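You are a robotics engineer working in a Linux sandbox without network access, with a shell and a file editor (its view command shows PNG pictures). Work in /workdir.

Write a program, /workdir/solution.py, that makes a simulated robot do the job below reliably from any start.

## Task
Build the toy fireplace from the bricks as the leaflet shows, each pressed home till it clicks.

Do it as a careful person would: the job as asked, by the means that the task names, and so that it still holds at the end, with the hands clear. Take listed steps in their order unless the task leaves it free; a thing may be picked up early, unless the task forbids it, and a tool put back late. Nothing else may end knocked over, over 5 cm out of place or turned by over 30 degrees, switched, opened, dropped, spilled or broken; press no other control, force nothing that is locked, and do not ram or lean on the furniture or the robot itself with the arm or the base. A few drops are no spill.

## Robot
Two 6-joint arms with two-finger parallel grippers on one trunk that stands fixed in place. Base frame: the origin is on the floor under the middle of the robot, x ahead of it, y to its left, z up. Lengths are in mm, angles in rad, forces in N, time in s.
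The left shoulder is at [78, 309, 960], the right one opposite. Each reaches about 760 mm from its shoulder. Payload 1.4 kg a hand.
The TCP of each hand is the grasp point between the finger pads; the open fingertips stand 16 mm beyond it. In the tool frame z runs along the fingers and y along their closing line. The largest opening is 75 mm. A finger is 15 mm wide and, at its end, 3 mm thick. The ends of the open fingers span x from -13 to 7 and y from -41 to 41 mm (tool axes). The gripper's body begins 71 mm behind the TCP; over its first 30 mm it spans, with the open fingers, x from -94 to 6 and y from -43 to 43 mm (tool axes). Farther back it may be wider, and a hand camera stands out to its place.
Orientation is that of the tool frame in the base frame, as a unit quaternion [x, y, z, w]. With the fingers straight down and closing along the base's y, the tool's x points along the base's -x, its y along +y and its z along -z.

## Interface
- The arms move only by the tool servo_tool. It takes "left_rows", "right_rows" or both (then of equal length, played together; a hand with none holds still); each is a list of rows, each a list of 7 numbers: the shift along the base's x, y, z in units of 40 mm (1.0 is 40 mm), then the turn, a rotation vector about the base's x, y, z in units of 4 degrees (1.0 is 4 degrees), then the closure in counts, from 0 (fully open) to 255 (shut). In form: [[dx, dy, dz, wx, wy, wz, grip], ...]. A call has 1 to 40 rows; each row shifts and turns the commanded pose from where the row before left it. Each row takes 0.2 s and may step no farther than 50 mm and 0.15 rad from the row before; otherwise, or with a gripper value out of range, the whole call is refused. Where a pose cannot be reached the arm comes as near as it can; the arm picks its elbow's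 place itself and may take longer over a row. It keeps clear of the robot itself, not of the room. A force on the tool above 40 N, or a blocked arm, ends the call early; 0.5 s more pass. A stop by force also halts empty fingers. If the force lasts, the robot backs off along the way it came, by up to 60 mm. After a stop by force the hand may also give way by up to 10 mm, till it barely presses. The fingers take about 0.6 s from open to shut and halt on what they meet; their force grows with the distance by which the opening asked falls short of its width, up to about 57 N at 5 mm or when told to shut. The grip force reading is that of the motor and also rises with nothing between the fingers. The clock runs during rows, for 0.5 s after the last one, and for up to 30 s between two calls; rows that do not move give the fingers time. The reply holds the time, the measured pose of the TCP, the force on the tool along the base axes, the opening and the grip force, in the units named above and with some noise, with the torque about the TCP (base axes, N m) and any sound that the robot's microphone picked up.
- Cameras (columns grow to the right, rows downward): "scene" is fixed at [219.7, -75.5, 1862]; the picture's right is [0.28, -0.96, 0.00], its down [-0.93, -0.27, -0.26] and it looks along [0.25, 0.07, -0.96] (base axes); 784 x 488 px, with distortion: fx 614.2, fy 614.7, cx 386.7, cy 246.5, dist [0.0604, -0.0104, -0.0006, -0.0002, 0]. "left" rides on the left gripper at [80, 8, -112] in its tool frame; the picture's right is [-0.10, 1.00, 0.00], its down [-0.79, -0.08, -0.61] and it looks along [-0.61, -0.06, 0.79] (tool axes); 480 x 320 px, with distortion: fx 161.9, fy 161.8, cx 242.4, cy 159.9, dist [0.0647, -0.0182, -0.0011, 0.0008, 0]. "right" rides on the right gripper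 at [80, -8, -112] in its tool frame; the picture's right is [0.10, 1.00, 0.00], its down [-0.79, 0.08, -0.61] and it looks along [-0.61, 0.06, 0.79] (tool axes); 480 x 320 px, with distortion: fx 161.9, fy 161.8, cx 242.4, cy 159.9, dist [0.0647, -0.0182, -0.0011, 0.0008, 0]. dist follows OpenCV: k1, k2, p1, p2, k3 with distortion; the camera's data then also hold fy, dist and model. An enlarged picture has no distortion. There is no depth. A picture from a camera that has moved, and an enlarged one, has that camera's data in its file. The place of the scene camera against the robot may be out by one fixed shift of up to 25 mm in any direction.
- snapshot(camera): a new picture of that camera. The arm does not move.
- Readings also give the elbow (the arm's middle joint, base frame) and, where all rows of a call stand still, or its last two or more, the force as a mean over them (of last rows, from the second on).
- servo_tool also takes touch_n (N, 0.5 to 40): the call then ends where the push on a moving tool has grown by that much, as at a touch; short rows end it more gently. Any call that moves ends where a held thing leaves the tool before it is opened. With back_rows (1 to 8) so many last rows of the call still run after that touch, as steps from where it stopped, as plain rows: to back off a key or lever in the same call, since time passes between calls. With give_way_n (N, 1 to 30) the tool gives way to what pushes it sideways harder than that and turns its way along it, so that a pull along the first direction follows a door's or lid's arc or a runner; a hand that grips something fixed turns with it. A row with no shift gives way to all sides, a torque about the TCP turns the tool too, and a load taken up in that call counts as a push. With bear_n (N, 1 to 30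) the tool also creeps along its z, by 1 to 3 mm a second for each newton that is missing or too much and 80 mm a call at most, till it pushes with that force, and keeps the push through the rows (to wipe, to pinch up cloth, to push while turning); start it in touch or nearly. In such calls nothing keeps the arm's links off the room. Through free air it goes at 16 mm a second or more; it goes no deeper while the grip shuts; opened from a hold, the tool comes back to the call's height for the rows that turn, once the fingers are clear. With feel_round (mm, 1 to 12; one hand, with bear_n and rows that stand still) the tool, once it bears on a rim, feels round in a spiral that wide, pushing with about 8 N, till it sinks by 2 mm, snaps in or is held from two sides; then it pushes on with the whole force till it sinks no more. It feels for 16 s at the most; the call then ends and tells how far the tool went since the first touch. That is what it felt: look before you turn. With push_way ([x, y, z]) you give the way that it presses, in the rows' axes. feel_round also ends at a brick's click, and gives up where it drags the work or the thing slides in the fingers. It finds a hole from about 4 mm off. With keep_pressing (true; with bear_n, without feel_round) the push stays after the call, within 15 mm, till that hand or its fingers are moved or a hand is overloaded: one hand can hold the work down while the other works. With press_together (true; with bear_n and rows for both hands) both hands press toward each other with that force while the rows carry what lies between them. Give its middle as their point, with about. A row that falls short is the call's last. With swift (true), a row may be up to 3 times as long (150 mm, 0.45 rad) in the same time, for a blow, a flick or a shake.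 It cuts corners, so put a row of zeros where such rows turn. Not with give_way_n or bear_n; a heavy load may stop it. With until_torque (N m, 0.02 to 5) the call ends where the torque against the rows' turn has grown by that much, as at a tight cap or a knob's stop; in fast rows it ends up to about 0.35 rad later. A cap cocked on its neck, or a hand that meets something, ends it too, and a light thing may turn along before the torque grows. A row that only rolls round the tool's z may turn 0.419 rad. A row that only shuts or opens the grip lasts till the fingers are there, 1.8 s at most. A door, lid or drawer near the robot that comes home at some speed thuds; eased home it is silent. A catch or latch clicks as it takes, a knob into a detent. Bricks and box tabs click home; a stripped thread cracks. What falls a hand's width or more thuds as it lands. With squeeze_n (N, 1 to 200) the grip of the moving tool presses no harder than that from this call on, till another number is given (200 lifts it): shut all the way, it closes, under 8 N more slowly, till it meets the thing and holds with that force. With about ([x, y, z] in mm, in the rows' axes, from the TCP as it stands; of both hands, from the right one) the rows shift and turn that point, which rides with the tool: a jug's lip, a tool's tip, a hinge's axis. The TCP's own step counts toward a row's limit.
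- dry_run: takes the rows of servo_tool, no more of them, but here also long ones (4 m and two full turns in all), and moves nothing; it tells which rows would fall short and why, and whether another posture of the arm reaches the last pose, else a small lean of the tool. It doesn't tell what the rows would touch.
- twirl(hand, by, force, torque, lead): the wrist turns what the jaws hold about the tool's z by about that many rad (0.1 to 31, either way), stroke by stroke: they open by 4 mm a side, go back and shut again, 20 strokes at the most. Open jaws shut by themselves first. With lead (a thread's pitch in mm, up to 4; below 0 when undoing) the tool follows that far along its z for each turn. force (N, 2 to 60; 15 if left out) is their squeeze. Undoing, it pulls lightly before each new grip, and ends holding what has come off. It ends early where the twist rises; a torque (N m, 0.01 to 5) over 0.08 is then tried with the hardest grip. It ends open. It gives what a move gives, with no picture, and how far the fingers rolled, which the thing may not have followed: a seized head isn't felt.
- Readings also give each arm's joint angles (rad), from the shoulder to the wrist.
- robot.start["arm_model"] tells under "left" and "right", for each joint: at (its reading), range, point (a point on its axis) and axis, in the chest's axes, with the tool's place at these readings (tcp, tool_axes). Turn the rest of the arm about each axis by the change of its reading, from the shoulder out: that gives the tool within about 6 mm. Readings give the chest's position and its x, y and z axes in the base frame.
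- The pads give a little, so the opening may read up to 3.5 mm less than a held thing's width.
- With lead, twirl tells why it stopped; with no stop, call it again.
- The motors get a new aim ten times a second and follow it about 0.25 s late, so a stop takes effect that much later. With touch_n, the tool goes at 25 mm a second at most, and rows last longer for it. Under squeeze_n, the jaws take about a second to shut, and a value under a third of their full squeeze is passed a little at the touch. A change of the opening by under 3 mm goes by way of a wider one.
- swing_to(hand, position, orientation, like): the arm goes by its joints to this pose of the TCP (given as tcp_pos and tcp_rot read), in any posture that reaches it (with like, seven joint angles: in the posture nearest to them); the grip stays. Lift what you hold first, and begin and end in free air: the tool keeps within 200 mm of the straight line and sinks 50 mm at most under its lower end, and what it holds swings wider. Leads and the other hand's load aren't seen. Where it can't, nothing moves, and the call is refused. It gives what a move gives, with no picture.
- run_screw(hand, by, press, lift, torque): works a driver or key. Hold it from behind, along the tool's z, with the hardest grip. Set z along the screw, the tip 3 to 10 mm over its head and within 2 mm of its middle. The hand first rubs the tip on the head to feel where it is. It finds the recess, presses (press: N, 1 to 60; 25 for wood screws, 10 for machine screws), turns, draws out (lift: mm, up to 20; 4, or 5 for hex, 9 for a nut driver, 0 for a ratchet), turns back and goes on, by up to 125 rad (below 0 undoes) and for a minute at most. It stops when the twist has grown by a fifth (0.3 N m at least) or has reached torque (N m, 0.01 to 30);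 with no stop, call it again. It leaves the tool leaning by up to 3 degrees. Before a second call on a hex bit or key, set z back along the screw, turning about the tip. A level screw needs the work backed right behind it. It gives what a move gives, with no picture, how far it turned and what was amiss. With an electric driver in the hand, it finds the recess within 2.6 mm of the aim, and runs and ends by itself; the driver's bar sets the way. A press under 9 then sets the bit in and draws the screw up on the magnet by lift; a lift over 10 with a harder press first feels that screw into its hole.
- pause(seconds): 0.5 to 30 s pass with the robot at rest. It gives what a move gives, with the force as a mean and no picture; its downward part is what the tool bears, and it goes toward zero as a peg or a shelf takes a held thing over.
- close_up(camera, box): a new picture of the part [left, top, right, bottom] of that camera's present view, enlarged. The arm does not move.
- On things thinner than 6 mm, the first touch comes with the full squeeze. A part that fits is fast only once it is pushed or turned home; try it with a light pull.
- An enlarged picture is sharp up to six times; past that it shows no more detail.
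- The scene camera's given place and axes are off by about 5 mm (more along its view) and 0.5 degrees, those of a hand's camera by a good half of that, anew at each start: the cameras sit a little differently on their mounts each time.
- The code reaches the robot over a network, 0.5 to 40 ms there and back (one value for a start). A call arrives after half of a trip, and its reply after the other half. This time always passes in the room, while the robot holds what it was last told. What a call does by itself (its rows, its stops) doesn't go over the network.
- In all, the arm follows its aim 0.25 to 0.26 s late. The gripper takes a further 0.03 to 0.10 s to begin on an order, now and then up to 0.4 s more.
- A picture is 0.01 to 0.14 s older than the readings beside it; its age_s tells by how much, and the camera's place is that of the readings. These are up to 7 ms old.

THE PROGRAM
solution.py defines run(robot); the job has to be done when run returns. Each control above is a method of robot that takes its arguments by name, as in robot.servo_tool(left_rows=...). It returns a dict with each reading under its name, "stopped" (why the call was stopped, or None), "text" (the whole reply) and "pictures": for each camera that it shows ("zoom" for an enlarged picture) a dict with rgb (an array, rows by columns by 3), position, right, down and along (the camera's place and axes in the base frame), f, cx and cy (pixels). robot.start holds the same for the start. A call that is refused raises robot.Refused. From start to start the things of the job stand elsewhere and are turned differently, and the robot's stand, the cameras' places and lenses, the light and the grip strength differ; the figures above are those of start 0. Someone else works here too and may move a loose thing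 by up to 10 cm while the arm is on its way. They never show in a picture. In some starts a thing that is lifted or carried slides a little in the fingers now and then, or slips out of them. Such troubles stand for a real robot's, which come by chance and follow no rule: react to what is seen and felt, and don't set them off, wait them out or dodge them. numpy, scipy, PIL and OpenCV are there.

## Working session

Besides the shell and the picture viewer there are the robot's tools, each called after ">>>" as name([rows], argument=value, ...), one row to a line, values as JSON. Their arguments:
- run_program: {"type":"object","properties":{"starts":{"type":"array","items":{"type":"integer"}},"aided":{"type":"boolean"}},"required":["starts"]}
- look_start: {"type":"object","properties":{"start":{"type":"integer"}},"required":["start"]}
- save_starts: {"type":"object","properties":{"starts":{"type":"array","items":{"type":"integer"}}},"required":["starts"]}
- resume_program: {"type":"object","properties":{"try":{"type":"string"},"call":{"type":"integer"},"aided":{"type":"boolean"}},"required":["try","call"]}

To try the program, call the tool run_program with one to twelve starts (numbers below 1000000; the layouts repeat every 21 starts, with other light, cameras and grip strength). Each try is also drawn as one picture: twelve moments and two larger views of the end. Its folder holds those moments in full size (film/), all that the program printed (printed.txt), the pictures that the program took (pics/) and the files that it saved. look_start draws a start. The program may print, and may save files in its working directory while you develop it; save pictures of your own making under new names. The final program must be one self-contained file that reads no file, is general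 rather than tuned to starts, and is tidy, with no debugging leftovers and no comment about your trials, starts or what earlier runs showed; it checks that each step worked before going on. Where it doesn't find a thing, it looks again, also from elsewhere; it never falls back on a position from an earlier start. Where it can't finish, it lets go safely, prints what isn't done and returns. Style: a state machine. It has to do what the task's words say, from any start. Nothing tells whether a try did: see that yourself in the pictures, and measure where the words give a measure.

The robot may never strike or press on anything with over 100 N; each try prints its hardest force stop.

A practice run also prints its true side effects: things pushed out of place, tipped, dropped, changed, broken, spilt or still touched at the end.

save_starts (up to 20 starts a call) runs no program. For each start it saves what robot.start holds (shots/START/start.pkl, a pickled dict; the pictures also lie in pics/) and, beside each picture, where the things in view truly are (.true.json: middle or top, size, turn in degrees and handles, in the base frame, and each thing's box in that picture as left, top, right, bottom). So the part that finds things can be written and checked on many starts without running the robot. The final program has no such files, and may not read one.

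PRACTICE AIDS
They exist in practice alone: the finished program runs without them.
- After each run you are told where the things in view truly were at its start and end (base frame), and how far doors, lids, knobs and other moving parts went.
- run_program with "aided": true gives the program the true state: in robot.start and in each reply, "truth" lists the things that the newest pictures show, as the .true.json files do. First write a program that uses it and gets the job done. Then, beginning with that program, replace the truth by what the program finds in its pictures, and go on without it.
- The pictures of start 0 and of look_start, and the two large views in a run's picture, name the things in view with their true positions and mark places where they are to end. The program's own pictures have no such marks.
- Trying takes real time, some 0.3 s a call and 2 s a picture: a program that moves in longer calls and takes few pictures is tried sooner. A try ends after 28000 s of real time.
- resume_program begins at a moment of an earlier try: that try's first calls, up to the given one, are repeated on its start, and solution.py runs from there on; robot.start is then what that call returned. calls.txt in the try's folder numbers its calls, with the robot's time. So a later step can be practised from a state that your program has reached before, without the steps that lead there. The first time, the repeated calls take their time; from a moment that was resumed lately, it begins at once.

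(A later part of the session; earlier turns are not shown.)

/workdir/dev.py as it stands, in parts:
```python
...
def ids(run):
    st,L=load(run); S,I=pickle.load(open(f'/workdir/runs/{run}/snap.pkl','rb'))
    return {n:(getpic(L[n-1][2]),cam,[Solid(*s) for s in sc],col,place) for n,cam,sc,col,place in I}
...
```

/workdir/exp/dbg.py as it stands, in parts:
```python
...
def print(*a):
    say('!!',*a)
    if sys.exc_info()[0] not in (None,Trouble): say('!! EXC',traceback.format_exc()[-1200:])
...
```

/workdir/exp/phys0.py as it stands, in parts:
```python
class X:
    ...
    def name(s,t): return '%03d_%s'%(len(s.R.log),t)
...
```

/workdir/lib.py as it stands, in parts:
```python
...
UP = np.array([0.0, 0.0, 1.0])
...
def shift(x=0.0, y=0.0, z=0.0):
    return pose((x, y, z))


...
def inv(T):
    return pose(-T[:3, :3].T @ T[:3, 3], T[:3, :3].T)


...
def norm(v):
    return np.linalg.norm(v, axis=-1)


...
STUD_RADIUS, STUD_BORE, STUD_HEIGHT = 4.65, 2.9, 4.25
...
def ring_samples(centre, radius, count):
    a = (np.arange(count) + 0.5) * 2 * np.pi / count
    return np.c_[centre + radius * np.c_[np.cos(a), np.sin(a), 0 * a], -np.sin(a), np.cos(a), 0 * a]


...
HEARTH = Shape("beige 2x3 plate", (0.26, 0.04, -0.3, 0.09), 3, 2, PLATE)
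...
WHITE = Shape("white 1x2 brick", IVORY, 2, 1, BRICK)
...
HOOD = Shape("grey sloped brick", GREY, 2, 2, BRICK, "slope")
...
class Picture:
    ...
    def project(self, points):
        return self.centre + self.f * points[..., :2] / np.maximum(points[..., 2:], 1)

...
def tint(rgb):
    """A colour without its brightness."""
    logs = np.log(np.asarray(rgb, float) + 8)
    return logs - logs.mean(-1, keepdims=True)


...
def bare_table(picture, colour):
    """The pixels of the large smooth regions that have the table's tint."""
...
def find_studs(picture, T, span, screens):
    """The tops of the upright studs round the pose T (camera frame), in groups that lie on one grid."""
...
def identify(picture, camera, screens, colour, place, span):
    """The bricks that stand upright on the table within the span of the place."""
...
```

View /workdir/tmp/b.png

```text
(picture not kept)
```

View /workdir/tmp/a.png

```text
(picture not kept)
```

```bash
cd /workdir && cat src/c_vision.py src/e_table.py
```

```text
# ---------------------------------------------------------------- fitting models to pictures

class Picture:
    """An enlarged picture, which has no distortion."""

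    def __init__(self, data):
        self.rgb = np.ascontiguousarray(data["rgb"])
        self.f, self.centre = float(data["f"]), np.array([data["cx"], data["cy"]]) - 0.5
        self.lens = np.array([[self.f, 0, self.centre[0]], [0, self.f, self.centre[1]], [0, 0, 1]])
        self.size = np.array(self.rgb.shape[1::-1])
        axes = Rotation.from_matrix(np.c_[data["right"], data["down"], data["along"]]).as_matrix()
        self.read = pose(data["position"], axes)
        self.soft = cv2.GaussianBlur(self.rgb.astype(np.float32), (0, 0), 0.7) + 20
        self._maps = None

    def edge_maps(self):
        """For eight directions of the normal, how plain an edge each pixel has."""
        if self._maps is None:
            dx, dy = (cv2.Sobel(np.log(self.soft), cv2.CV_32F, *way) / 8 for way in ((1, 0), (0, 1)))
            xx, yy, xy = (dx * dx).mean(2), (dy * dy).mean(2), (dx * dy).mean(2)
            power = xx + yy + 1e-12
            plain = power / (power + 0.022 ** 2)
            maps = [plain * np.clip(((xx - yy) * np.cos(a) + 2 * xy * np.sin(a)) / power, -0.2, 1)
                    for a in np.arange(8, dtype=np.float32) * np.float32(np.pi / 4)]
            self._maps = np.array([cv2.GaussianBlur(m, (0, 0), 1.0) for m in maps])
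            self._maps[:, [0, -1]] = self._maps[:, :, [0, -1]] = 0
        return self._maps

    def project(self, points):
        return self.centre + self.f * points[..., :2] / np.maximum(points[..., 2:], 1)

    def rays(self, pixels):
        flat = (np.asarray(pixels, float) - self.centre) / self.f
        return np.concatenate([flat, np.ones_like(flat[..., :1])], -1)

    def shows(self, pixels, border=2):
        return ((pixels > border) & (pixels < self.size - 1 - border)).all(-1)

    def slopes(self, pixels, normals, offsets):
        """The strength of an edge across each normal, at each offset along it."""
        along = normals[:, ::-1] * (-1, 1)
        change = level = 0
        for side, way in itertools.product((-1.3, 0, 1.3), (-1, 1)):
            at = (pixels + side * along)[:, None] + (offsets + way * 0.75)[None, :, None] * normals[:, None]
            value = cv2.remap(self.soft, at.astype(np.float32), None, cv2.INTER_LINEAR, borderMode=cv2.BORDER_REPLICATE)
            change, level = change + way * value / 3, level + value / 6
        return norm(change / level.mean(1, keepdims=True)) / np.sqrt(3)


class Outline:
    """Points on the edges of a body that a picture should show; T takes the body's frame to the camera's."""

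    def __init__(self, picture, edges, owner=None, on_stud=None):
        self.picture, self.points, self.tangents, self.owner = picture, edges[:, :3], edges[:, 3:], owner
        self.on_stud = np.zeros(len(edges), bool) if on_stud is None else on_stud

    def __len__(self):
        return len(self.points)

    def drawn(self, T):
        """The edge points in the camera's frame, their pixels, and the edges' normals in the picture."""
        seen = carry(T, self.points)
        pixels = self.picture.project(seen)
        along = unit(self.picture.project(seen + 0.1 * self.tangents @ T[:3, :3].T) - pixels)
        return seen, pixels, along[:, ::-1] * (-1, 1)

    def match(self, pixels, normals, reach):
        """For each point, the offset of the likeliest edge along its normal, and how plain that edge is."""
        step = 0.5 if reach < 4 else 1.0
        offsets = np.arange(-np.ceil(reach) - step, np.ceil(reach) + 1.5 * step, step)
        s = self.picture.slopes(pixels, normals, offsets)
        before, here, after = s[:, :-2], s[:, 1:-1], s[:, 2:]
        plain = here ** 2 / (here ** 2 + 0.03 ** 2) * ((here >= before) & (here > after))
        best = (plain * np.sqrt(here) * np.exp(-(offsets[1:-1] / reach) ** 2)).argmax(1)
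        pick = np.arange(len(s)), best
        bend = np.minimum(before[pick] - 2 * here[pick] + after[pick], -1e-9)
        return offsets[1:-1][best] + step * np.clip((before[pick] - after[pick]) / (2 * bend), -0.5, 0.5), plain[pick]

    def support(self, T):
        """For each point, from 0 to 1, how well the picture bears it out."""
        _, pixels, normals = self.drawn(T)
        offset, plain = self.match(pixels, normals, 2)
        return plain * np.exp(-0.5 * (offset / 1.0) ** 2)

    def refine(self, T, reaches, spread, prior=None):
        """Draws the edges onto the picture's. The spread (mm, rad) ties the pose to the prior."""
        prior = T if prior is None else prior
        stiffness = np.diag(1 / np.asarray(spread, float) ** 2)
        for reach in reaches:
            seen, pixels, normals = self.drawn(T)
            offset, plain = self.match(pixels, normals, reach)
            pull = np.c_[normals, -dot(normals, seen[:, :2]) / seen[:, 2]] * (self.picture.f / seen[:, 2:])
            pull = pull @ T[:3, :3]
            J = np.c_[pull, np.cross(self.points, pull)]
            strayed, change = to_twist(inv(prior) @ T), np.zeros(6)
            for scale in (reach / 2, reach / 3, reach / 4):
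                scale = max(scale, 0.6)
                weight = plain / (1 + ((offset - J @ change) / scale) ** 2) / (3 * scale) ** 2
                self.information = J.T @ (J * weight[:, None]) + stiffness
                change = np.linalg.solve(self.information, J.T @ (weight * offset) - stiffness @ strayed)
            T = T @ from_twist(change)
        return T

    def search(self, T, span, step, turns=(0,), axes=(0, 1, 5), count=1):
        """The best poses on a grid of shifts along two axes and turns about a third (numbered as in a twist)."""
        maps = self.picture.edge_maps()
        grid = np.arange(-int(span / step), int(span / step) + 1) * step
        shifts = np.stack(np.meshgrid(grid, grid, indexing="ij"), -1).reshape(-1, 2).astype(np.float32)
        chosen = np.concatenate([group[np.linspace(0, len(group) - 1, min(len(group), 170)).astype(int)]
                                 for group in (np.flatnonzero(self.on_stud), np.flatnonzero(~self.on_stud))])
        found = []
        for angle in turns:
            spun = from_twist(np.eye(6)[axes[2]] * angle)
            seen, _, normals = (values[chosen] for values in self.drawn(T @ spun))
            ways = np.round(np.arctan2(normals[:, 1], normals[:, 0]) / np.pi * len(maps)).astype(int) % len(maps)
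            moved = seen.astype(np.float32) + (shifts @ T[:3, list(axes[:2])].T.astype(np.float32))[:, None]
            u, v = np.clip(self.picture.project(moved) + 0.5, 0, self.picture.size - 1).astype(int).T
            score = maps[ways[:, None], v, u].mean(0)
            peaks = np.flatnonzero(score >= cv2.dilate(score.reshape(len(grid), -1), np.ones((5, 5))).ravel())
            for k in peaks[np.argsort(-score[peaks])[:count]]:
                found.append((score[k], T @ pose(shifts[k] @ np.eye(3)[list(axes[:2])]) @ spun))
        return [T for _, T in sorted(found, key=lambda item: -item[0])[:count]]


def trace(picture, parts, T, screens=(), margin=1.5):
    """The outline of rigidly joined bricks, (shape, place) each; T takes their frame to the camera's."""
    eye = inv(T)[:3, 3]
    edges, owner, on_stud = [], [], []
    for index, (shape, place) in enumerate(parts):
        own, flags = shape.edges, shape.on_stud
        if shape.form == "round":
            side = unit(np.cross(carry(inv(place), eye), UP)) * shape.half[0]
            own = np.vstack([own] + [line_samples(s * side, s * side + UP * shape.height, 0.8) for s in (-1, 1)])
            flags = np.r_[flags, np.zeros(len(own) - len(flags), bool)]
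        edges.append(np.c_[carry(place, own[:, :3]), own[:, 3:] @ place[:3, :3].T])
        owner.append(np.full(len(own), index))
        on_stud.append(flags)
    edges, owner, on_stud = np.vstack(edges), np.concatenate(owner), np.concatenate(on_stud)
    seen = carry(T, edges[:, :3])
    keep = np.flatnonzero((seen[:, 2] > 20) & picture.shows(picture.project(seen), 4))
    bodies = [(solid.moved(T @ place), -0.12) for shape, place in parts for solid in shape.solids]
    for solid, grown in [(screen, margin) for screen in screens] + bodies:
        keep = keep[~solid.hides(seen[keep], grown)]
    studs = np.vstack([carry(place, shape.studs) for shape, place in parts])
    keep = keep[~behind_studs(edges[keep, :3], eye, studs)]
    return Outline(picture, edges[keep], owner[keep], on_stud[keep])


def behind_studs(points, eye, studs):
    hidden = np.zeros(len(points), bool)
    for level in np.unique(studs[:, 2].round(1)):
        row = studs[np.abs(studs[:, 2] - level) < 0.1]
        near = np.flatnonzero((points[:, 2] < level + STUD_HEIGHT - 0.2) & (points[:, 2] > level - 25))
        p = points[near]
        run = (eye - p)[:, :2] / np.maximum(eye[2] - p[:, 2:], 1)
        to = row[None, :, :2] - p[:, None, :2]
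        rise = dot(to, run[:, None]) / np.maximum(dot(run, run), 1e-9)[:, None]
        rise = np.clip(rise, np.maximum(level - p[:, 2:], 0), level + STUD_HEIGHT - p[:, 2:])
        hidden[near] |= (norm(to - rise[..., None] * run[:, None]) < STUD_RADIUS - 0.1).any(1)
    return hidden


def fingertip_edges(side, width):
    """The outline of the end of one finger as the hand's camera sees it, in the tool frame."""
    strokes = [((6, 2.9, 14.5), (6, 7.6, -11.5), 1.0), ((6, 0.7, 16), (6, 2.2, 16), 0.1),
               ((5, 0, 16.3), (-6, 0, 16.3), 0.5)]
    place = lambda p: np.array([p[0], side * (width / 2 + p[1]), p[2]])
    return np.vstack([line_samples(place(a), place(b), spacing) for a, b, spacing in strokes])


def find_fingers(picture, mount, width):
    """The camera's true pose on the hand, from where it sees the fingertips; None if they are not plain."""
    T, rows, sums = inv(mount), [], []
    for side in (-1, 1):
        outline = Outline(picture, fingertip_edges(side, width))
        tip = np.array([6, side * (width / 2 + 1.5), 16])
        ray = unit(carry(outline.search(T, 9, 0.2)[0], tip))
        across = np.eye(3) - np.outer(ray, ray)
        rows.append(across)
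        sums.append(-across @ T[:3, :3] @ tip)
    T = pose(np.linalg.lstsq(np.vstack(rows), np.concatenate(sums), rcond=None)[0], T[:3, :3])
    outline = Outline(picture, np.vstack([fingertip_edges(side, width) for side in (-1, 1)]))
    T = outline.refine(T, (5, 3, 2, 2), (3, 3, 3, 0.003, 1e-4, 0.003))
    if outline.support(T).mean() > 0.6 and norm(inv(T)[:3, 3] - mount[:3, 3]) < 14:
        return inv(T)
    return None


def green_mask(rgb):
    r, g, b = np.moveaxis(cv2.GaussianBlur(rgb, (0, 0), 1).astype(np.float32), 2, 0)
    mask = ((g > 1.25 * r + 3) & (g > 1.3 * b + 3) & (g * g > 2.2 * r * b)).astype(np.uint8)
    return cv2.morphologyEx(mask, cv2.MORPH_CLOSE, np.ones((3, 3)))


def on_level(picture, camera, pixels, z):
    """Where the rays through the pixels meet the level z."""
    rays = picture.rays(pixels) @ camera[:3, :3].T
    return camera[:3, 3] + rays * ((z - camera[2, 3]) / np.minimum(rays[..., 2:], -1e-3))


def find_base(picture, camera, screens):
    """The bare base plate's pose in the camera's frame, from its colour and corners; None if not seen."""
    count, labels, stats, _ = cv2.connectedComponentsWithStats(green_mask(picture.rgb))
    level = camera[2, 3] - 300
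    corners = np.c_[np.array([(-1, -1), (1, -1), (1, 1), (-1, 1)]) * (BASE.half + 1), np.full(4, 4.0)]
    for label in 1 + np.argsort(-stats[1:, cv2.CC_STAT_AREA])[:2]:
        hull = cv2.convexHull(cv2.findNonZero((labels == label).astype(np.uint8)))
        if len(hull) < 5:
            continue
        flat = on_level(picture, camera, hull[:, 0], level)[:, :2].astype(np.float32)
        middle, size, angle = cv2.minAreaRect(flat)
        if not 1.25 * min(size) < max(size) < 2.2 * min(size):
            continue
        T = inv(camera) @ shift(*middle, level) @ turn(z=(angle + 90 * (size[0] < size[1])) * DEG)
        T[:3, 3] *= (2 * BASE.half.sum() + 4) / sum(size)
        T = T @ shift(z=-4)
        quad = cv2.approxPolyN(hull.astype(np.float32), 4).reshape(-1, 2).astype(float)
        drawn = picture.project(carry(T, corners))
        quad = min((np.roll(quad[::way], k, 0) for k in range(4) for way in (1, -1)),
                   key=lambda q: norm(q - drawn).sum())
        _, spin, place = cv2.solvePnP(corners, quad, picture.lens, None, to_twist(T)[3:].copy(), T[:3, 3].copy(), True)
        for T in (from_twist(np.r_[place.ravel(), spin.ravel()]), T):
            fit = fit_parts(picture, alone(BASE), T, screens, 5, (30, 30, 30, 0.3, 0.3, 0.3), (7, 6, 5, 4))
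            if fit.quality > 0.7 and lean_of(camera @ fit.T) < 12 * DEG:
                return fit.T
    return None


class Fit:
    def __init__(self, T, outline):
        self.T, self.outline = T, outline
        self.support = outline.support(T) if len(outline) > 20 else np.zeros(len(outline))
        self.quality = self.support.mean() if len(outline) > 20 else 0.0


def fit_parts(picture, parts, T, screens, span, spread, reaches=(5, 4), turns=(0,), axes=(0, 1, 5), count=1):
    """Searches round the pose T, then refines the best finds; gives the one the picture bears out best."""
    outline = trace(picture, parts, T, screens)
    if len(outline) <= 20:
        return Fit(T, outline)
    if parts[0][0].form == "round":
        turns, spread = (0,), np.r_[spread[:5], 1e-4]
    step = max(1.5 * carry(T, outline.points)[:, 2].mean() / picture.f, span / 25)
    fits = []
    for start in outline.search(T, span, step, turns, axes, count) if span else [T]:
        guess = start
        for stage in (tuple(reaches) + (3,), (3, 2, 2, 1.5)):
            outline = trace(picture, parts, guess, screens)
            if len(outline) > 20:
                guess = outline.refine(guess, stage, spread, start)
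        fits.append(Fit(guess, outline))
    return best_of(fits)


def best_of(fits):
    return max(fits, key=lambda fit: fit.quality)


def fit_model(picture, parts, T, screens, span, turns, count):
    """Fits the base plate with what is built on it. Its studs look alike, so the next rows are tried as well."""
    spread = (5, 5, 5, 0.02, 0.02, 0.05)
    fit = fit_parts(picture, parts, T, screens, span, spread, turns=np.arange(-turns, turns + 1) * 0.02, count=count)
    for _ in range(6):
        rival = best_of(Fit(T, trace(picture, parts, T, screens)) for T in [fit.T @ pose(v) for v in COMPASS * PITCH])
        if rival.quality < fit.quality + 0.02:
            break
        fit = fit_parts(picture, parts, rival.T, screens, 0, spread)
    return fit


def find_model(picture, camera, screens, parts, place):
    """The pose of the base plate near a place on the table, though the model hides some of it; None if not seen."""
    pixels = np.argwhere(cv2.morphologyEx(green_mask(picture.rgb), cv2.MORPH_OPEN, np.ones((5, 5))))[:, ::-1]
    green = on_level(picture, camera, pixels, place[2] + PLATE)[:, :2]
    green, fits = green[norm(green - place[:2]) < 1.8 * BASE.radius].astype(np.float32), []
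    if len(green) < 200:
        return None
    corners = cv2.approxPolyDP(cv2.convexHull(green), 2.5, True)[:, 0]
    for side in sorted(corners - np.roll(corners, 1, 0), key=norm)[:-4:-1]:
        for yaw in np.arctan2(side[1], side[0]) + np.arange(4) * np.pi / 2:
            own = corners @ turn(z=yaw)[:2, :2]
            low, high = own.max(0) - BASE.half, own.min(0) + BASE.half
            middles = [(a, b) if b > a + 8 else ((a + b) / 2,) * int(b > a - 15) for a, b in zip(low, high)]
            fits += [fit_parts(picture, parts, inv(camera) @ turn(z=yaw) @ shift(x, y, place[2]), screens, 14,
                               (9, 9, 9, 0.03, 0.03, 0.1), (7, 6, 5, 4), np.arange(-2, 3) * 0.03)
                     for x, y in itertools.product(*middles)]
        fit = fits and fit_model(picture, parts, best_of(fits).T, screens, 5, turns=1, count=2)
        if fit and fit.quality > 0.68:
            return camera @ fit.T
    return None

# ---------------------------------------------------------------- the table and what lies on it

def tint(rgb):
    """A colour without its brightness."""
    logs = np.log(np.asarray(rgb, float) + 8)
    return logs - logs.mean(-1, keepdims=True)


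def disc(radius):
    return cv2.getStructuringElement(cv2.MORPH_ELLIPSE, (2 * int(round(radius)) + 1,) * 2)


def silhouette(picture, solids, grow=0):
    """The pixels that the solids (camera frame) cover."""
    mask = np.zeros(picture.rgb.shape[:2], np.uint8)
    for solid in solids:
        if solid.corners[:, 2].max() > 20:
            pixels = np.clip(picture.project(solid.corners), -30000, 30000)
            cv2.fillConvexPoly(mask, cv2.convexHull(pixels.round().astype(np.int32)), 1)
    return cv2.dilate(mask, disc(grow))


def colour_round(picture, T):
    """The table's colour round the base plate, which has the pose T in the camera's frame."""
    outer, inner = (silhouette(picture, [Solid(carry(T, BASE.corners * scale))]) for scale in (1.5, 1.15))
    return np.median(picture.rgb[outer > inner], 0)


def bare_table(picture, colour):
    """The pixels of the large smooth regions that have the table's tint."""
    logs = np.log(cv2.GaussianBlur(picture.soft, (0, 0), 0.9))
    steep = np.sqrt(sum(cv2.Sobel(logs, cv2.CV_32F, *way) ** 2 for way in ((1, 0), (0, 1))).mean(2)) / 8
    off = norm(tint(cv2.GaussianBlur(picture.rgb, (0, 0), 1.5)) - tint(colour))
    smooth = cv2.morphologyEx(((steep < 0.028) & (off < 0.14)).astype(np.uint8), cv2.MORPH_OPEN, disc(2))
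    count, labels, stats, _ = cv2.connectedComponentsWithStats(smooth, connectivity=4)
    large = [k for k in range(1, count) if stats[k, cv2.CC_STAT_AREA] > 3000 and np.median(off[labels == k]) < 0.07]
    return cv2.dilate(np.isin(labels, large).astype(np.uint8), disc(1))


class Piece:
    """A loose brick and its pose."""

    def __init__(self, shape, place):
        self.shape, self.place, self.failures = shape, place, 0

    @property
    def middle(self):
        return carry(self.place, self.shape.middle)


class Table:
    """A map of where the table's top was seen."""

    CELL, SIZE = 2.5, (480, 880)

    def __init__(self, level):
        self.level = level
        self.frame = shift(0, -self.CELL * self.SIZE[1] / 2, level) @ np.diag([self.CELL, self.CELL, 1, 1])
        self.top = self.bare = np.zeros(self.SIZE[::-1], np.uint8)
        self.fence, self.inset = np.zeros((0, 3)), np.zeros(self.top.shape)

    def places(self, mask):
        return carry(self.frame, np.c_[columns, rows, 0 * rows])

    def flat(self, picture, camera, mask):
        """A mask of the picture, laid on the map."""
        H = picture.lens @ (inv(camera) @ self.frame)[:3][:, [0, 1, 3]]
        ahead = H[2, 0] * np.arange(self.SIZE[0]) + H[2, 1] * np.arange(self.SIZE[1])[:, None] + H[2, 2] > 0
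        return cv2.warpPerspective(mask, H, self.SIZE, flags=cv2.WARP_INVERSE_MAP | cv2.INTER_NEAREST) * ahead

    def add(self, pictures, camera, screens, colour, known):
        """Enters pictures from one place. Gives the middle and radius of each small patch that is not explained."""
        bare, hidden, viewed = (np.zeros_like(self.top) for _ in range(3))
        solids = screens + [shape.hull.moved(inv(camera) @ place) for shape, place in known]
        for picture in pictures:
            hand = silhouette(picture, screens, 4)
            bare |= self.flat(picture, camera, bare_table(picture, colour) & ~hand)
            hidden |= self.flat(picture, camera, silhouette(picture, solids, 4))
            viewed |= self.flat(picture, camera, 1 - hand)
        self.top, self.bare = self.top | bare, cv2.erode(bare, disc(2))
        patches = cv2.morphologyEx(bare, cv2.MORPH_CLOSE, disc(40 / self.CELL)) & viewed & ~bare & ~hidden
        count, labels = cv2.connectedComponents(cv2.morphologyEx(patches, cv2.MORPH_OPEN, disc(2)))
        found = [self.places(labels == k) for k in range(1, count)]
        return [(p.mean(0), norm(p - p.mean(0)).max()) for p in found if len(p) * self.CELL ** 2 > 200]

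    def lacks(self, piece, camera):
        """Whether the last pictures showed bare table where they should have shown the piece."""
        rays = carry(piece.place, piece.shape.skin) - camera[:3, 3]
        return self.bare[self.cells(camera[:3, 3] + rays * (self.level - camera[2, 3]) / rays[:, 2:])].mean() > 0.8

    def outline(self, base):
        """Finds the table's edges. All but the near one count as a fence: the leaflet or a wall may stand there."""
        corners = carry(np.linalg.inv(self.frame) @ base, BASE.corners * 1.3)[:, :2].astype(np.int32)
        cv2.fillConvexPoly(self.top, cv2.convexHull(corners), 1)
        top = cv2.morphologyEx(self.top, cv2.MORPH_CLOSE, disc(40 / self.CELL))
        labels = cv2.connectedComponents(top)[1]
        top = (labels == labels[tuple(corners.mean(0).astype(int)[::-1])]).astype(np.uint8)
        self.inset = cv2.distanceTransform(top, cv2.DIST_L2, 5) * self.CELL
        soft = cv2.GaussianBlur(top.astype(np.float32), (0, 0), 8)
        rim = top > cv2.erode(top, disc(1))
        outward = -unit(np.stack(np.gradient(soft)[::-1] + (0 * soft,), -1)[rim])
        far = np.flatnonzero(outward[:, 0] > -0.5)[::3]
        self.fence = np.vstack([self.places(rim)[far] + height * (UP + 0.2 * outward[far] * (1, 0, 0))
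                                for height in (5, 25, 50, 80, 110, 140, 170, 200, 230)])

    def cells(self, points):
        cells = carry(np.linalg.inv(self.frame), points)[..., :2].round().astype(int)
        cells = np.clip(cells, 0, np.array(self.SIZE) - 1)
        return cells[..., 1], cells[..., 0]


def find_studs(picture, T, span, screens):
    """The tops of the upright studs round the pose T (camera frame), in groups that lie on one grid."""
    outline = Outline(picture, np.vstack([ring_samples(0 * UP, r, 16) for r in (STUD_BORE, STUD_RADIUS)]))
    finds = outline.search(T, span, max(norm(T[:3, 3]) / picture.f, span / 110), count=60)
    finds = [outline.refine(find, (2, 2), (2, 2, 1e-3, 1e-4, 1e-4, 1e-4)) for find in finds]
    hidden, studs = silhouette(picture, screens), []
    for support, stud in sorted(((outline.support(find).mean(), find[:3, 3]) for find in finds), key=lambda s: -s[0]):
        pixel = picture.project(stud)
        if (support > 0.62 and picture.shows(pixel) and not hidden[int(pixel[1]), int(pixel[0])]
                and all(norm(stud - other) > 10 for other in studs)):
            studs.append(stud)
    studs = np.reshape(studs, (-1, 3))
    count, labels = connected_components(np.abs(norm(studs[:, None] - studs) - PITCH) < 1.6)
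    return [studs[labels == k] for k in range(count)]


def poses_on(shape, studs):
    """The upright poses of a shape that account for most of the studs (their tops), and for most of its own."""
    nearest = studs[np.abs(norm(studs - studs[0]) - PITCH).argmin()] - studs[0]
    own, found = shape.studs + UP * STUD_HEIGHT, []
    for yaw, first in itertools.product(np.arange(0, shape.period - 0.1, np.pi / 2), own):
        T = shift(*studs[0]) @ turn(z=np.arctan2(nearest[1], nearest[0]) + yaw) @ shift(*-first)
        mine, seen = np.nonzero(norm(carry(T, own)[:, None] - studs) < 5)
        if len(mine) >= max(0.6 * len(own), 0.65 * len(studs)):
            a, b = own[mine] - own[mine].mean(0), studs[seen] - studs[seen].mean(0)
            spin = turn(z=np.arctan2(np.cross(a, b)[:, 2].sum(), dot(a, b).sum()))
            found.append((len(mine), shift(*studs[seen].mean(0)) @ spin @ shift(*-own[mine].mean(0))))
    return [T for count, T in found if count == max(count for count, _ in found)]


def identify(picture, camera, screens, colour, place, span):
    """The bricks that stand upright on the table within the span of the place."""
    bare = bare_table(picture, colour) > 0
    table = np.median(picture.rgb[bare], 0) if bare.any() else colour
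    view, found = inv(camera), []
    for studs in find_studs(picture, view @ shift(*place + UP * 17), span, screens):
        rims = studs[:, None] + ring_samples(0 * UP, (STUD_BORE + STUD_RADIUS) / 2, 12)[:, :3] @ view[:3, :3].T
        columns, rows = np.clip(picture.project(rims.reshape(-1, 3)).round(), 0, picture.size - 1).astype(int).T
        rgb, options = np.median(picture.rgb[rows, columns], 0), []
        seen = np.r_[tint(rgb) - tint(table), np.log((rgb.mean() + 8) / (table.mean() + 8))]
        for shape in KINDS:
            unlike = norm((seen - shape.colour) * (1, 1, 1, 0.4)) / (0.15 + 0.2 * norm(shape.colour))
            tops = on_level(picture, camera, picture.project(studs), place[2] + shape.height + STUD_HEIGHT)
            for T in poses_on(shape, tops) if unlike < 1 else ():
                fit = fit_parts(picture, alone(shape), view @ T, screens, 0, (4, 4, 4, 0.01, 0.01, 0.1), (4, 4))
                if fit.quality > 0.65:
                    options.append(((fit.support - 0.5).sum() * (1 - 0.4 * unlike), shape, fit))
        if options:
            _, shape, fit = max(options, key=lambda option: option[0])
            surround = carry(fit.T, shape.hull.corners + 7 * unit(shape.hull.corners * (1, 1, 0)))
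            if (picture.shows(picture.project(surround)).all()
                    and len(fit.outline) > 0.9 * len(trace(picture, alone(shape), fit.T))
                    and np.abs(carry(camera @ fit.T, shape.corners) - place)[:, :2].max() < span):
                found.append(Piece(shape, levelled(camera @ fit.T, place[2])))
    return found
```

```bash
cd /workdir && cat > tmp/i1.py <<'E'
from dev import *
I=ids('021_start29')
for n in (85,130,147,81,55,49,66):
    picture,camera,screens,colour,place=I[n]
    bare = bare_table(picture, colour) > 0
    table = np.median(picture.rgb[bare], 0) if bare.any() else colour
    view=inv(camera)
    print(n,'bare',bare.mean(),table,colour,np.median(picture.rgb.reshape(-1,3),0))
    for studs in find_studs(picture, view @ shift(*place + UP * 17), 45, screens):
        rims = studs[:, None] + ring_samples(0 * UP, (STUD_BORE + STUD_RADIUS) / 2, 12)[:, :3] @ view[:3, :3].T
        columns, rows = np.clip(picture.project(rims.reshape(-1, 3)).round(), 0, picture.size - 1).astype(int).T
        rgb=np.median(picture.rgb[rows, columns], 0)
        seen = np.r_[tint(rgb) - tint(table), np.log((rgb.mean() + 8) / (table.mean() + 8))]
        print('  ',len(studs),rgb,seen,[(s.name[:6],round(float(norm((seen - s.colour) * (1, 1, 1, 0.4)) / (0.15 + 0.2 * norm(s.colour))),2)) for s in (HOOD,WHITE,HEARTH)])
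    print('  ',[(p.shape.name) for p in identify(picture,camera,screens,colour,place,45)],[(p.shape.name) for p in identify(picture,camera,screens,colour,place,30)])
E
./py tmp/i1.py; cat src/d_arm.py
```

```text
85 bare 0.9453385416666666 [131. 140. 128.] [112.5 119.5 106. ] [130. 139. 127.]
   2 [120.5 116.5 103.5] [ 0.07 -0.02 -0.05 -0.15] [('grey s', 0.23), ('white ', 0.92), ('beige ', 1.44)]
   [] []
130 bare 0.9458463541666666 [124. 133. 121.] [112.5 119.5 106. ] [124. 132. 121.]
   2 [115.5 111.   98. ] [ 0.08 -0.03 -0.05 -0.14] [('grey s', 0.23), ('white ', 0.9), ('beige ', 1.42)]
   [] []
147 bare 0.9498372395833333 [133. 143. 131.] [112.5 119.5 106. ] [133. 142. 130.]
   2 [125.5 122.  106.5] [ 0.08 -0.02 -0.06 -0.13] [('grey s', 0.21), ('white ', 0.88), ('beige ', 1.37)]
   [] []
81 bare 0.90369140625 [118. 126. 113.] [112.5 119.5 106. ] [116. 124. 112.]
   2 [112.  107.5  93. ] [ 0.08 -0.02 -0.05 -0.12] [('grey s', 0.18), ('white ', 0.87), ('beige ', 1.4)]
   ['grey sloped brick'] ['grey sloped brick']
55 bare 0.7174283854166666 [108. 119. 109.] [117.  130.  119.5] [103. 114. 104.]
   4 [107. 107.  96.] [ 0.07 -0.02 -0.04 -0.07] [('grey s', 0.08), ('white ', 0.8), ('beige ', 1.44)]
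   ['grey 2x2 brick'] ['grey 2x2 brick']
49 bare 0.8416145833333334 [136. 150. 141.] [117.  130.  119.5] [135. 150. 140.]
   2 [210.  205.  177.5] [ 0.1  -0.01 -0.09  0.31] [('grey s', 0.91), ('white ', 0.11), ('beige ', 1.21)]
   ['white 1x2 brick'] ['white 1x2 brick']
66 bare 0.8556315104166666 [122. 137. 128.] [117.  130.  119.5] [122. 136. 126.]
   6 [162.  143.5  95.5] [ 0.26  0.03 -0.29  0.03] [('grey s', 1.8), ('white ', 1.3), ('beige ', 0.12)]
   ['beige 2x3 plate'] ['beige 2x3 plate']

# ---------------------------------------------------------------- one arm

WIDEST, TIP = 75.0, 16.0


def slab(*levels):
    return Solid([(x, y, z) for z, xs, ys in levels for x in xs for y in ys])


FINGER = (slab((TIP, (6.5, -7), (0, 3)), (-10, (6.5, -32), (0, 8))),
          slab((-10, (6.5, -32), (0, 8)), (-32, (6.5, -53), (0, 22)), (-68, (6.5, -88), (0, 25))))
PALM = slab((-66, (9, -95), (-62, 62)), (-101, (9, -95), (-62, 62)))
WRIST = slab((-101, (-9, -79), (-35, 35)), (-135, (20, -115), (-68, 68)), (-270, (20, -115), (-68, 68)))
BOOM = slab((-98, (62, 108), (-28, 28)), (-145, (-10, 108), (-28, 28)))


def finger_solids(width):
    mirror = np.diag([1.0, -1, 1, 1])
    return [part.moved(side @ shift(y=width / 2)) for side in (np.eye(4), mirror) for part in FINGER]


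def clearance(tool, openings, points, level):
    """How far the hand, at these openings, keeps from the points and its body from the table."""
    near = carry(inv(tool), points)
    near[:, 1] = np.abs(near[:, 1])
    near = near[(near[:, 2] < TIP + 20) & (near[:, 1] < 90) & (np.abs(near[:, 0]) < np.minimum(70 - near[:, 2], 140))]
    gaps = [carry(tool, solid.corners)[:, 2].min() - level - 4 for solid in (PALM, WRIST, BOOM)]
    gaps += [solid.gap(near[near[:, 2] < -40]).min(initial=25) - 5 for solid in (PALM, WRIST, BOOM)]
    gaps += [part.gap(near - (0, width / 2, 0)).min(initial=20) for width in openings for part in FINGER]
    return min(gaps)


class Trouble(Exception):
    """A step did not work; the message says what was seen."""


class Arm:
    """One arm with its camera. Its poses are true ones, corrected for the errors of its readings."""

    # How large each error may be: the arm's seat, the joints' zeros, their sag, and the camera's mount.
    LIKELY = np.r_[[3] * 3, [0.3 * DEG] * 3, [1.5 * DEG] * 6, [0.7 * DEG] * 2, [2 * DEG] * 2, [3] * 3, [0.4 * DEG] * 3]
    STIFFNESS = np.array([300, 300, 300, 11, 11, 11]) * 1000.0

    def __init__(self, robot, side, sounds):
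        self.robot, self.side, self.sounds = robot, side, sounds
        start = robot.start
        self.chain = Chain(start["arm_model"][side], pose(start["chest position"], np.array(start["chest axes"]).T))
        first = start["pictures"][side]
        self.view, self.bulge = Picture(first), np.array(first.get("dist", [0, 0]))[:2]
        self.mount = inv(self.chain.tool) @ self.view.read
        self.mount[:3, 3] = 80, np.sign(self.mount[1, 3]) * 7.9, -111.6
        self.bias = (self.view.read @ inv(self.mount) - self.chain.tool)[:3, 3]
        self.eye = self.mount.copy()
        self.errors = np.zeros(len(self.LIKELY))
        self.outward = np.sign(self.chain.foot[1])
        self.opening, self.table_colour, self.missed = WIDEST, None, []
        self.note(start)
        self.aim = self.read

    def note(self, reply):
        axes = Rotation.from_quat(reply[self.side + "_tcp_rot"]).as_matrix()
        self.read = pose(reply[self.side + "_tcp_pos"] + self.bias, axes)
        self.width = reply[self.side + "_width"]
        self.force = np.array(reply[self.side + "_contact_force"])
        self.listen(reply)

    def listen(self, reply):
        self.sounds += re.findall("click|pop", str(reply.get("heard")))

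    def camera_at(self, read, errors=None):
        e = self.errors if errors is None else errors
        q = self.chain.joints(read)
        _, points, axes = self.chain.forward(q)
        levers = dot(axes, np.cross(carry(read, (-44, 0, -100)) - points, -UP)) / 300
        bent = self.chain.forward(q + e[6:12] + np.r_[0, e[12:16], 0] * levers)[0]
        seat = shift(*self.chain.foot, self.chain.shoulder[1])
        return seat @ from_twist(e[:6]) @ inv(seat) @ bent @ self.mount @ from_twist(e[16:])

    @property
    def camera(self):
        return self.camera_at(self.read)

    @property
    def tool(self):
        return self.camera @ inv(self.eye)

    def reading_for(self, tool):
        read = tool
        for _ in range(4):
            if self.chain.room(read) < -0.1:
                break
            read = read @ inv(self.camera_at(read) @ inv(self.eye)) @ tool
        return read

    def room(self, tools):
        """The joints' room at true poses, with a reserve that keeps the elbow well bent."""
        return self.chain.room(tools @ (self.eye @ inv(self.mount @ from_twist(self.errors[16:]))), self.errors[6:12], 9)

    def screens(self):
        """The hand's own parts, in its camera's frame."""
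        return [solid.moved(inv(self.eye)) for solid in finger_solids(self.width) + [PALM]]

    def enlarge(self, box):
        reply = self.robot.close_up(camera=self.side, box=np.round(box, 1).tolist())
        picture = Picture(reply["pictures"]["zoom"])
        self.read = picture.read @ inv(self.mount)
        self.listen(reply)
        return picture

    def look(self, points, least=40):
        """An enlarged picture that takes in the points (camera frame) as far as the view does."""
        flat = points[:, :2] / np.maximum(points[:, 2:], 0.4 * norm(points)[:, None])
        r2 = np.minimum(dot(flat, flat), 2.5)[:, None]
        pixels = self.view.centre + self.view.f * flat * (1 + self.bulge[0] * r2 + self.bulge[1] * r2 ** 2)
        low, high = np.clip([pixels.min(0), pixels.max(0)], 0, self.view.size)
        half = self.view.size * np.clip(((high - low) / self.view.size).max() / 2, least / self.view.size[0], 0.5)
        middle = np.clip((low + high) / 2, half, self.view.size - half)
        return self.enlarge(np.r_[middle - half, middle + half])

    def look_at(self, place, radius):
        return self.look(carry(inv(self.camera), place) + radius * np.vstack([COMPASS, UP / 2, -UP / 2]))

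    def play(self, reads, rest=1, free=True):
        """Steps through the poses (as read), then stands for some rows.

        In free air, the way the arm comes to rest off its command is learnt and allowed for in the next move.
        """
        closure = float(np.clip(255 * (1 - self.opening / WIDEST), 0, 255))
        rows = []
        for read in reads:
            step, spin = (read - self.aim)[:3, 3], to_twist(read @ inv(self.aim))[3:]
            count = int(max(norm(step) / 45, norm(spin) / 0.14)) + 1
            rows += [np.r_[step / 40 / count, spin / (4 * DEG) / count, closure].tolist()] * count
            self.aim = read
        rows += [[0.0] * 6 + [closure]] * rest
        for first in range(0, len(rows), 40):
            try:
                reply = self.robot.servo_tool(**{self.side + "_rows": rows[first:first + 40]})
            except self.robot.Refused as refusal:
                self.aim = self.read
                raise Trouble(str(refusal)) from None
            self.note(reply)
            if reply["stopped"] or (reads and "out of reach" in reply["text"]):
                self.missed += [] if reply["stopped"] else [self.aim]
                self.aim = self.read
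                raise Trouble(reply["stopped"] or f"the {self.side} arm fell short")
        if free:
            self.aim = between(self.aim, self.read, 0.5 if norm((self.aim - self.read)[:3, 3]) < 5 else 1)

    def follow(self, way, pace=40, **options):
        """Goes along a way of true poses, gathering speed at its start and easing in at its end."""
        way = [self.tool] + list(way)
        legs = [max(norm((b - a)[:3, 3]) / pace, norm(to_twist(b @ inv(a))[3:]) / 0.13, 1e-6)
                for a, b in zip(way, way[1:])]
        marks, steps = np.r_[0, np.cumsum(legs)], np.zeros(1)
        while steps.sum() < marks[-1]:
            rows = np.arange(len(steps) + 1.0)
            steps = np.minimum(np.minimum(0.4 + 0.35 * rows, 0.1 + 0.25 * rows[::-1]), 1)
        along = np.interp(np.cumsum(steps) / steps.sum() * marks[-1], marks, np.arange(len(way)))
        poses = [between(way[int(t)], way[int(t) + 1], t % 1) for t in np.minimum(along, len(legs) - 1e-9)]
        self.play([self.reading_for(tool) for tool in poses], **options)

    def raised(self, tool, height):
        """The pose lifted to the height, and drawn in toward the shoulder as far as the arm needs."""
        inward = np.r_[unit(self.chain.foot - tool[:2, 3]), 0]
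        rise = max(0, height - tool[2, 3])
        tries = np.array([shift(*inward * pull + UP * rise * share) @ tool
                          for share in (1, 0.75, 0.5, 0.25) for pull in np.linspace(0, 1.5 * rise * share, 25)])
        return next(iter(tries[self.room(tries) > min(0.05, self.room(tool))]), tool)

    def lift(self, rise):
        self.follow([self.raised(self.tool, self.tool[2, 3] + rise * share) for share in (0.3, 0.65, 1)], pace=15)

    def swing(self, end, height):
        """A way up to the height, round by an even turn of all joints, and down to the end."""
        a, b = self.raised(self.tool, height), self.raised(end, height)
        qa, qb = self.chain.joints(a), self.chain.joints(b)
        count = int(max(norm((b - a)[:3, 3]) / 20, np.abs(qb - qa).max() / 0.12)) + 2
        over = [self.chain.forward(qa + (qb - qa) * t)[0] for t in np.linspace(0, 1, count)[1:-1]]
        return [a] + [self.raised(tool, min(a[2, 3], b[2, 3])) for tool in over] + [b, end]

    def leaning(self, read, force, point):
        """The command with which the soft joints, standing at this pose, put the force on the point."""
        q = self.chain.joints(read)
        _, points, axes = self.chain.forward(q)
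        torques = dot(axes, np.cross(carry(read, point) - points, force))
        for share in (1, 0.8, 0.6, 0.4, 0.2, 0):
            command = self.chain.forward(q + torques / self.STIFFNESS * np.r_[1, 1, 1, share, share, share])[0]
            if self.chain.room(command) > 0.01:
                break
        return command

    def stroke(self, way):
        """Goes along a way of true poses, bearing down lightly with the fingertips."""
        self.play([self.leaning(self.reading_for(tool), -3 * UP, TIP * UP) for tool in way], free=False)

    def grip(self, opening, **options):
        self.opening = opening
        self.play([], rest=3, **options)


def fit_errors(sights, base):
    """Fits each arm's errors and the base plate's pose to sights of it: (arm, reading, pose in the camera)."""
    arms = list(dict.fromkeys(arm for arm, _, _ in sights))
    size = len(Arm.LIKELY)
    scale = np.array([1.2, 1.2, 1.5, 7 / DEG, 7 / DEG, 7 / DEG])
    level = lambda v: shift(*base[:3, 3] + v[:3]) @ turn(z=yaw_of(base) + v[3] * DEG)

    def misfit(sight, own, common):
        arm, read, seen = sight
        return to_twist(inv(level(common)) @ arm.camera_at(read, own * Arm.LIKELY) @ seen) * scale

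    x = np.zeros(size * len(arms) + 4)
    for round_ in range(4):
        tie = np.r_[np.ones(len(x) - 4), np.zeros(4)]
        A, b, misfits = np.diag(tie), -tie * x, []
        for sight in sights:
            used = np.r_[arms.index(sight[0]) * size + np.arange(size), len(x) - 4 + np.arange(4)]
            off = misfit(sight, *np.split(x[used], [size]))
            J = np.array([misfit(sight, *np.split(x[used] + d, [size])) - off for d in 0.01 * np.eye(size + 4)]).T * 100
            weight = 1 / (1 + dot(off, off) / 25) if round_ > 1 else 1
            A[np.ix_(used, used)] += weight * J.T @ J
            b[used] -= weight * J.T @ off
            misfits.append(norm(off))
        x += np.linalg.solve(A, b)
    for k, arm in enumerate(arms):
        arm.errors = x[k * size:(k + 1) * size] * Arm.LIKELY
    return level(x[-4:]), np.array(misfits)
```

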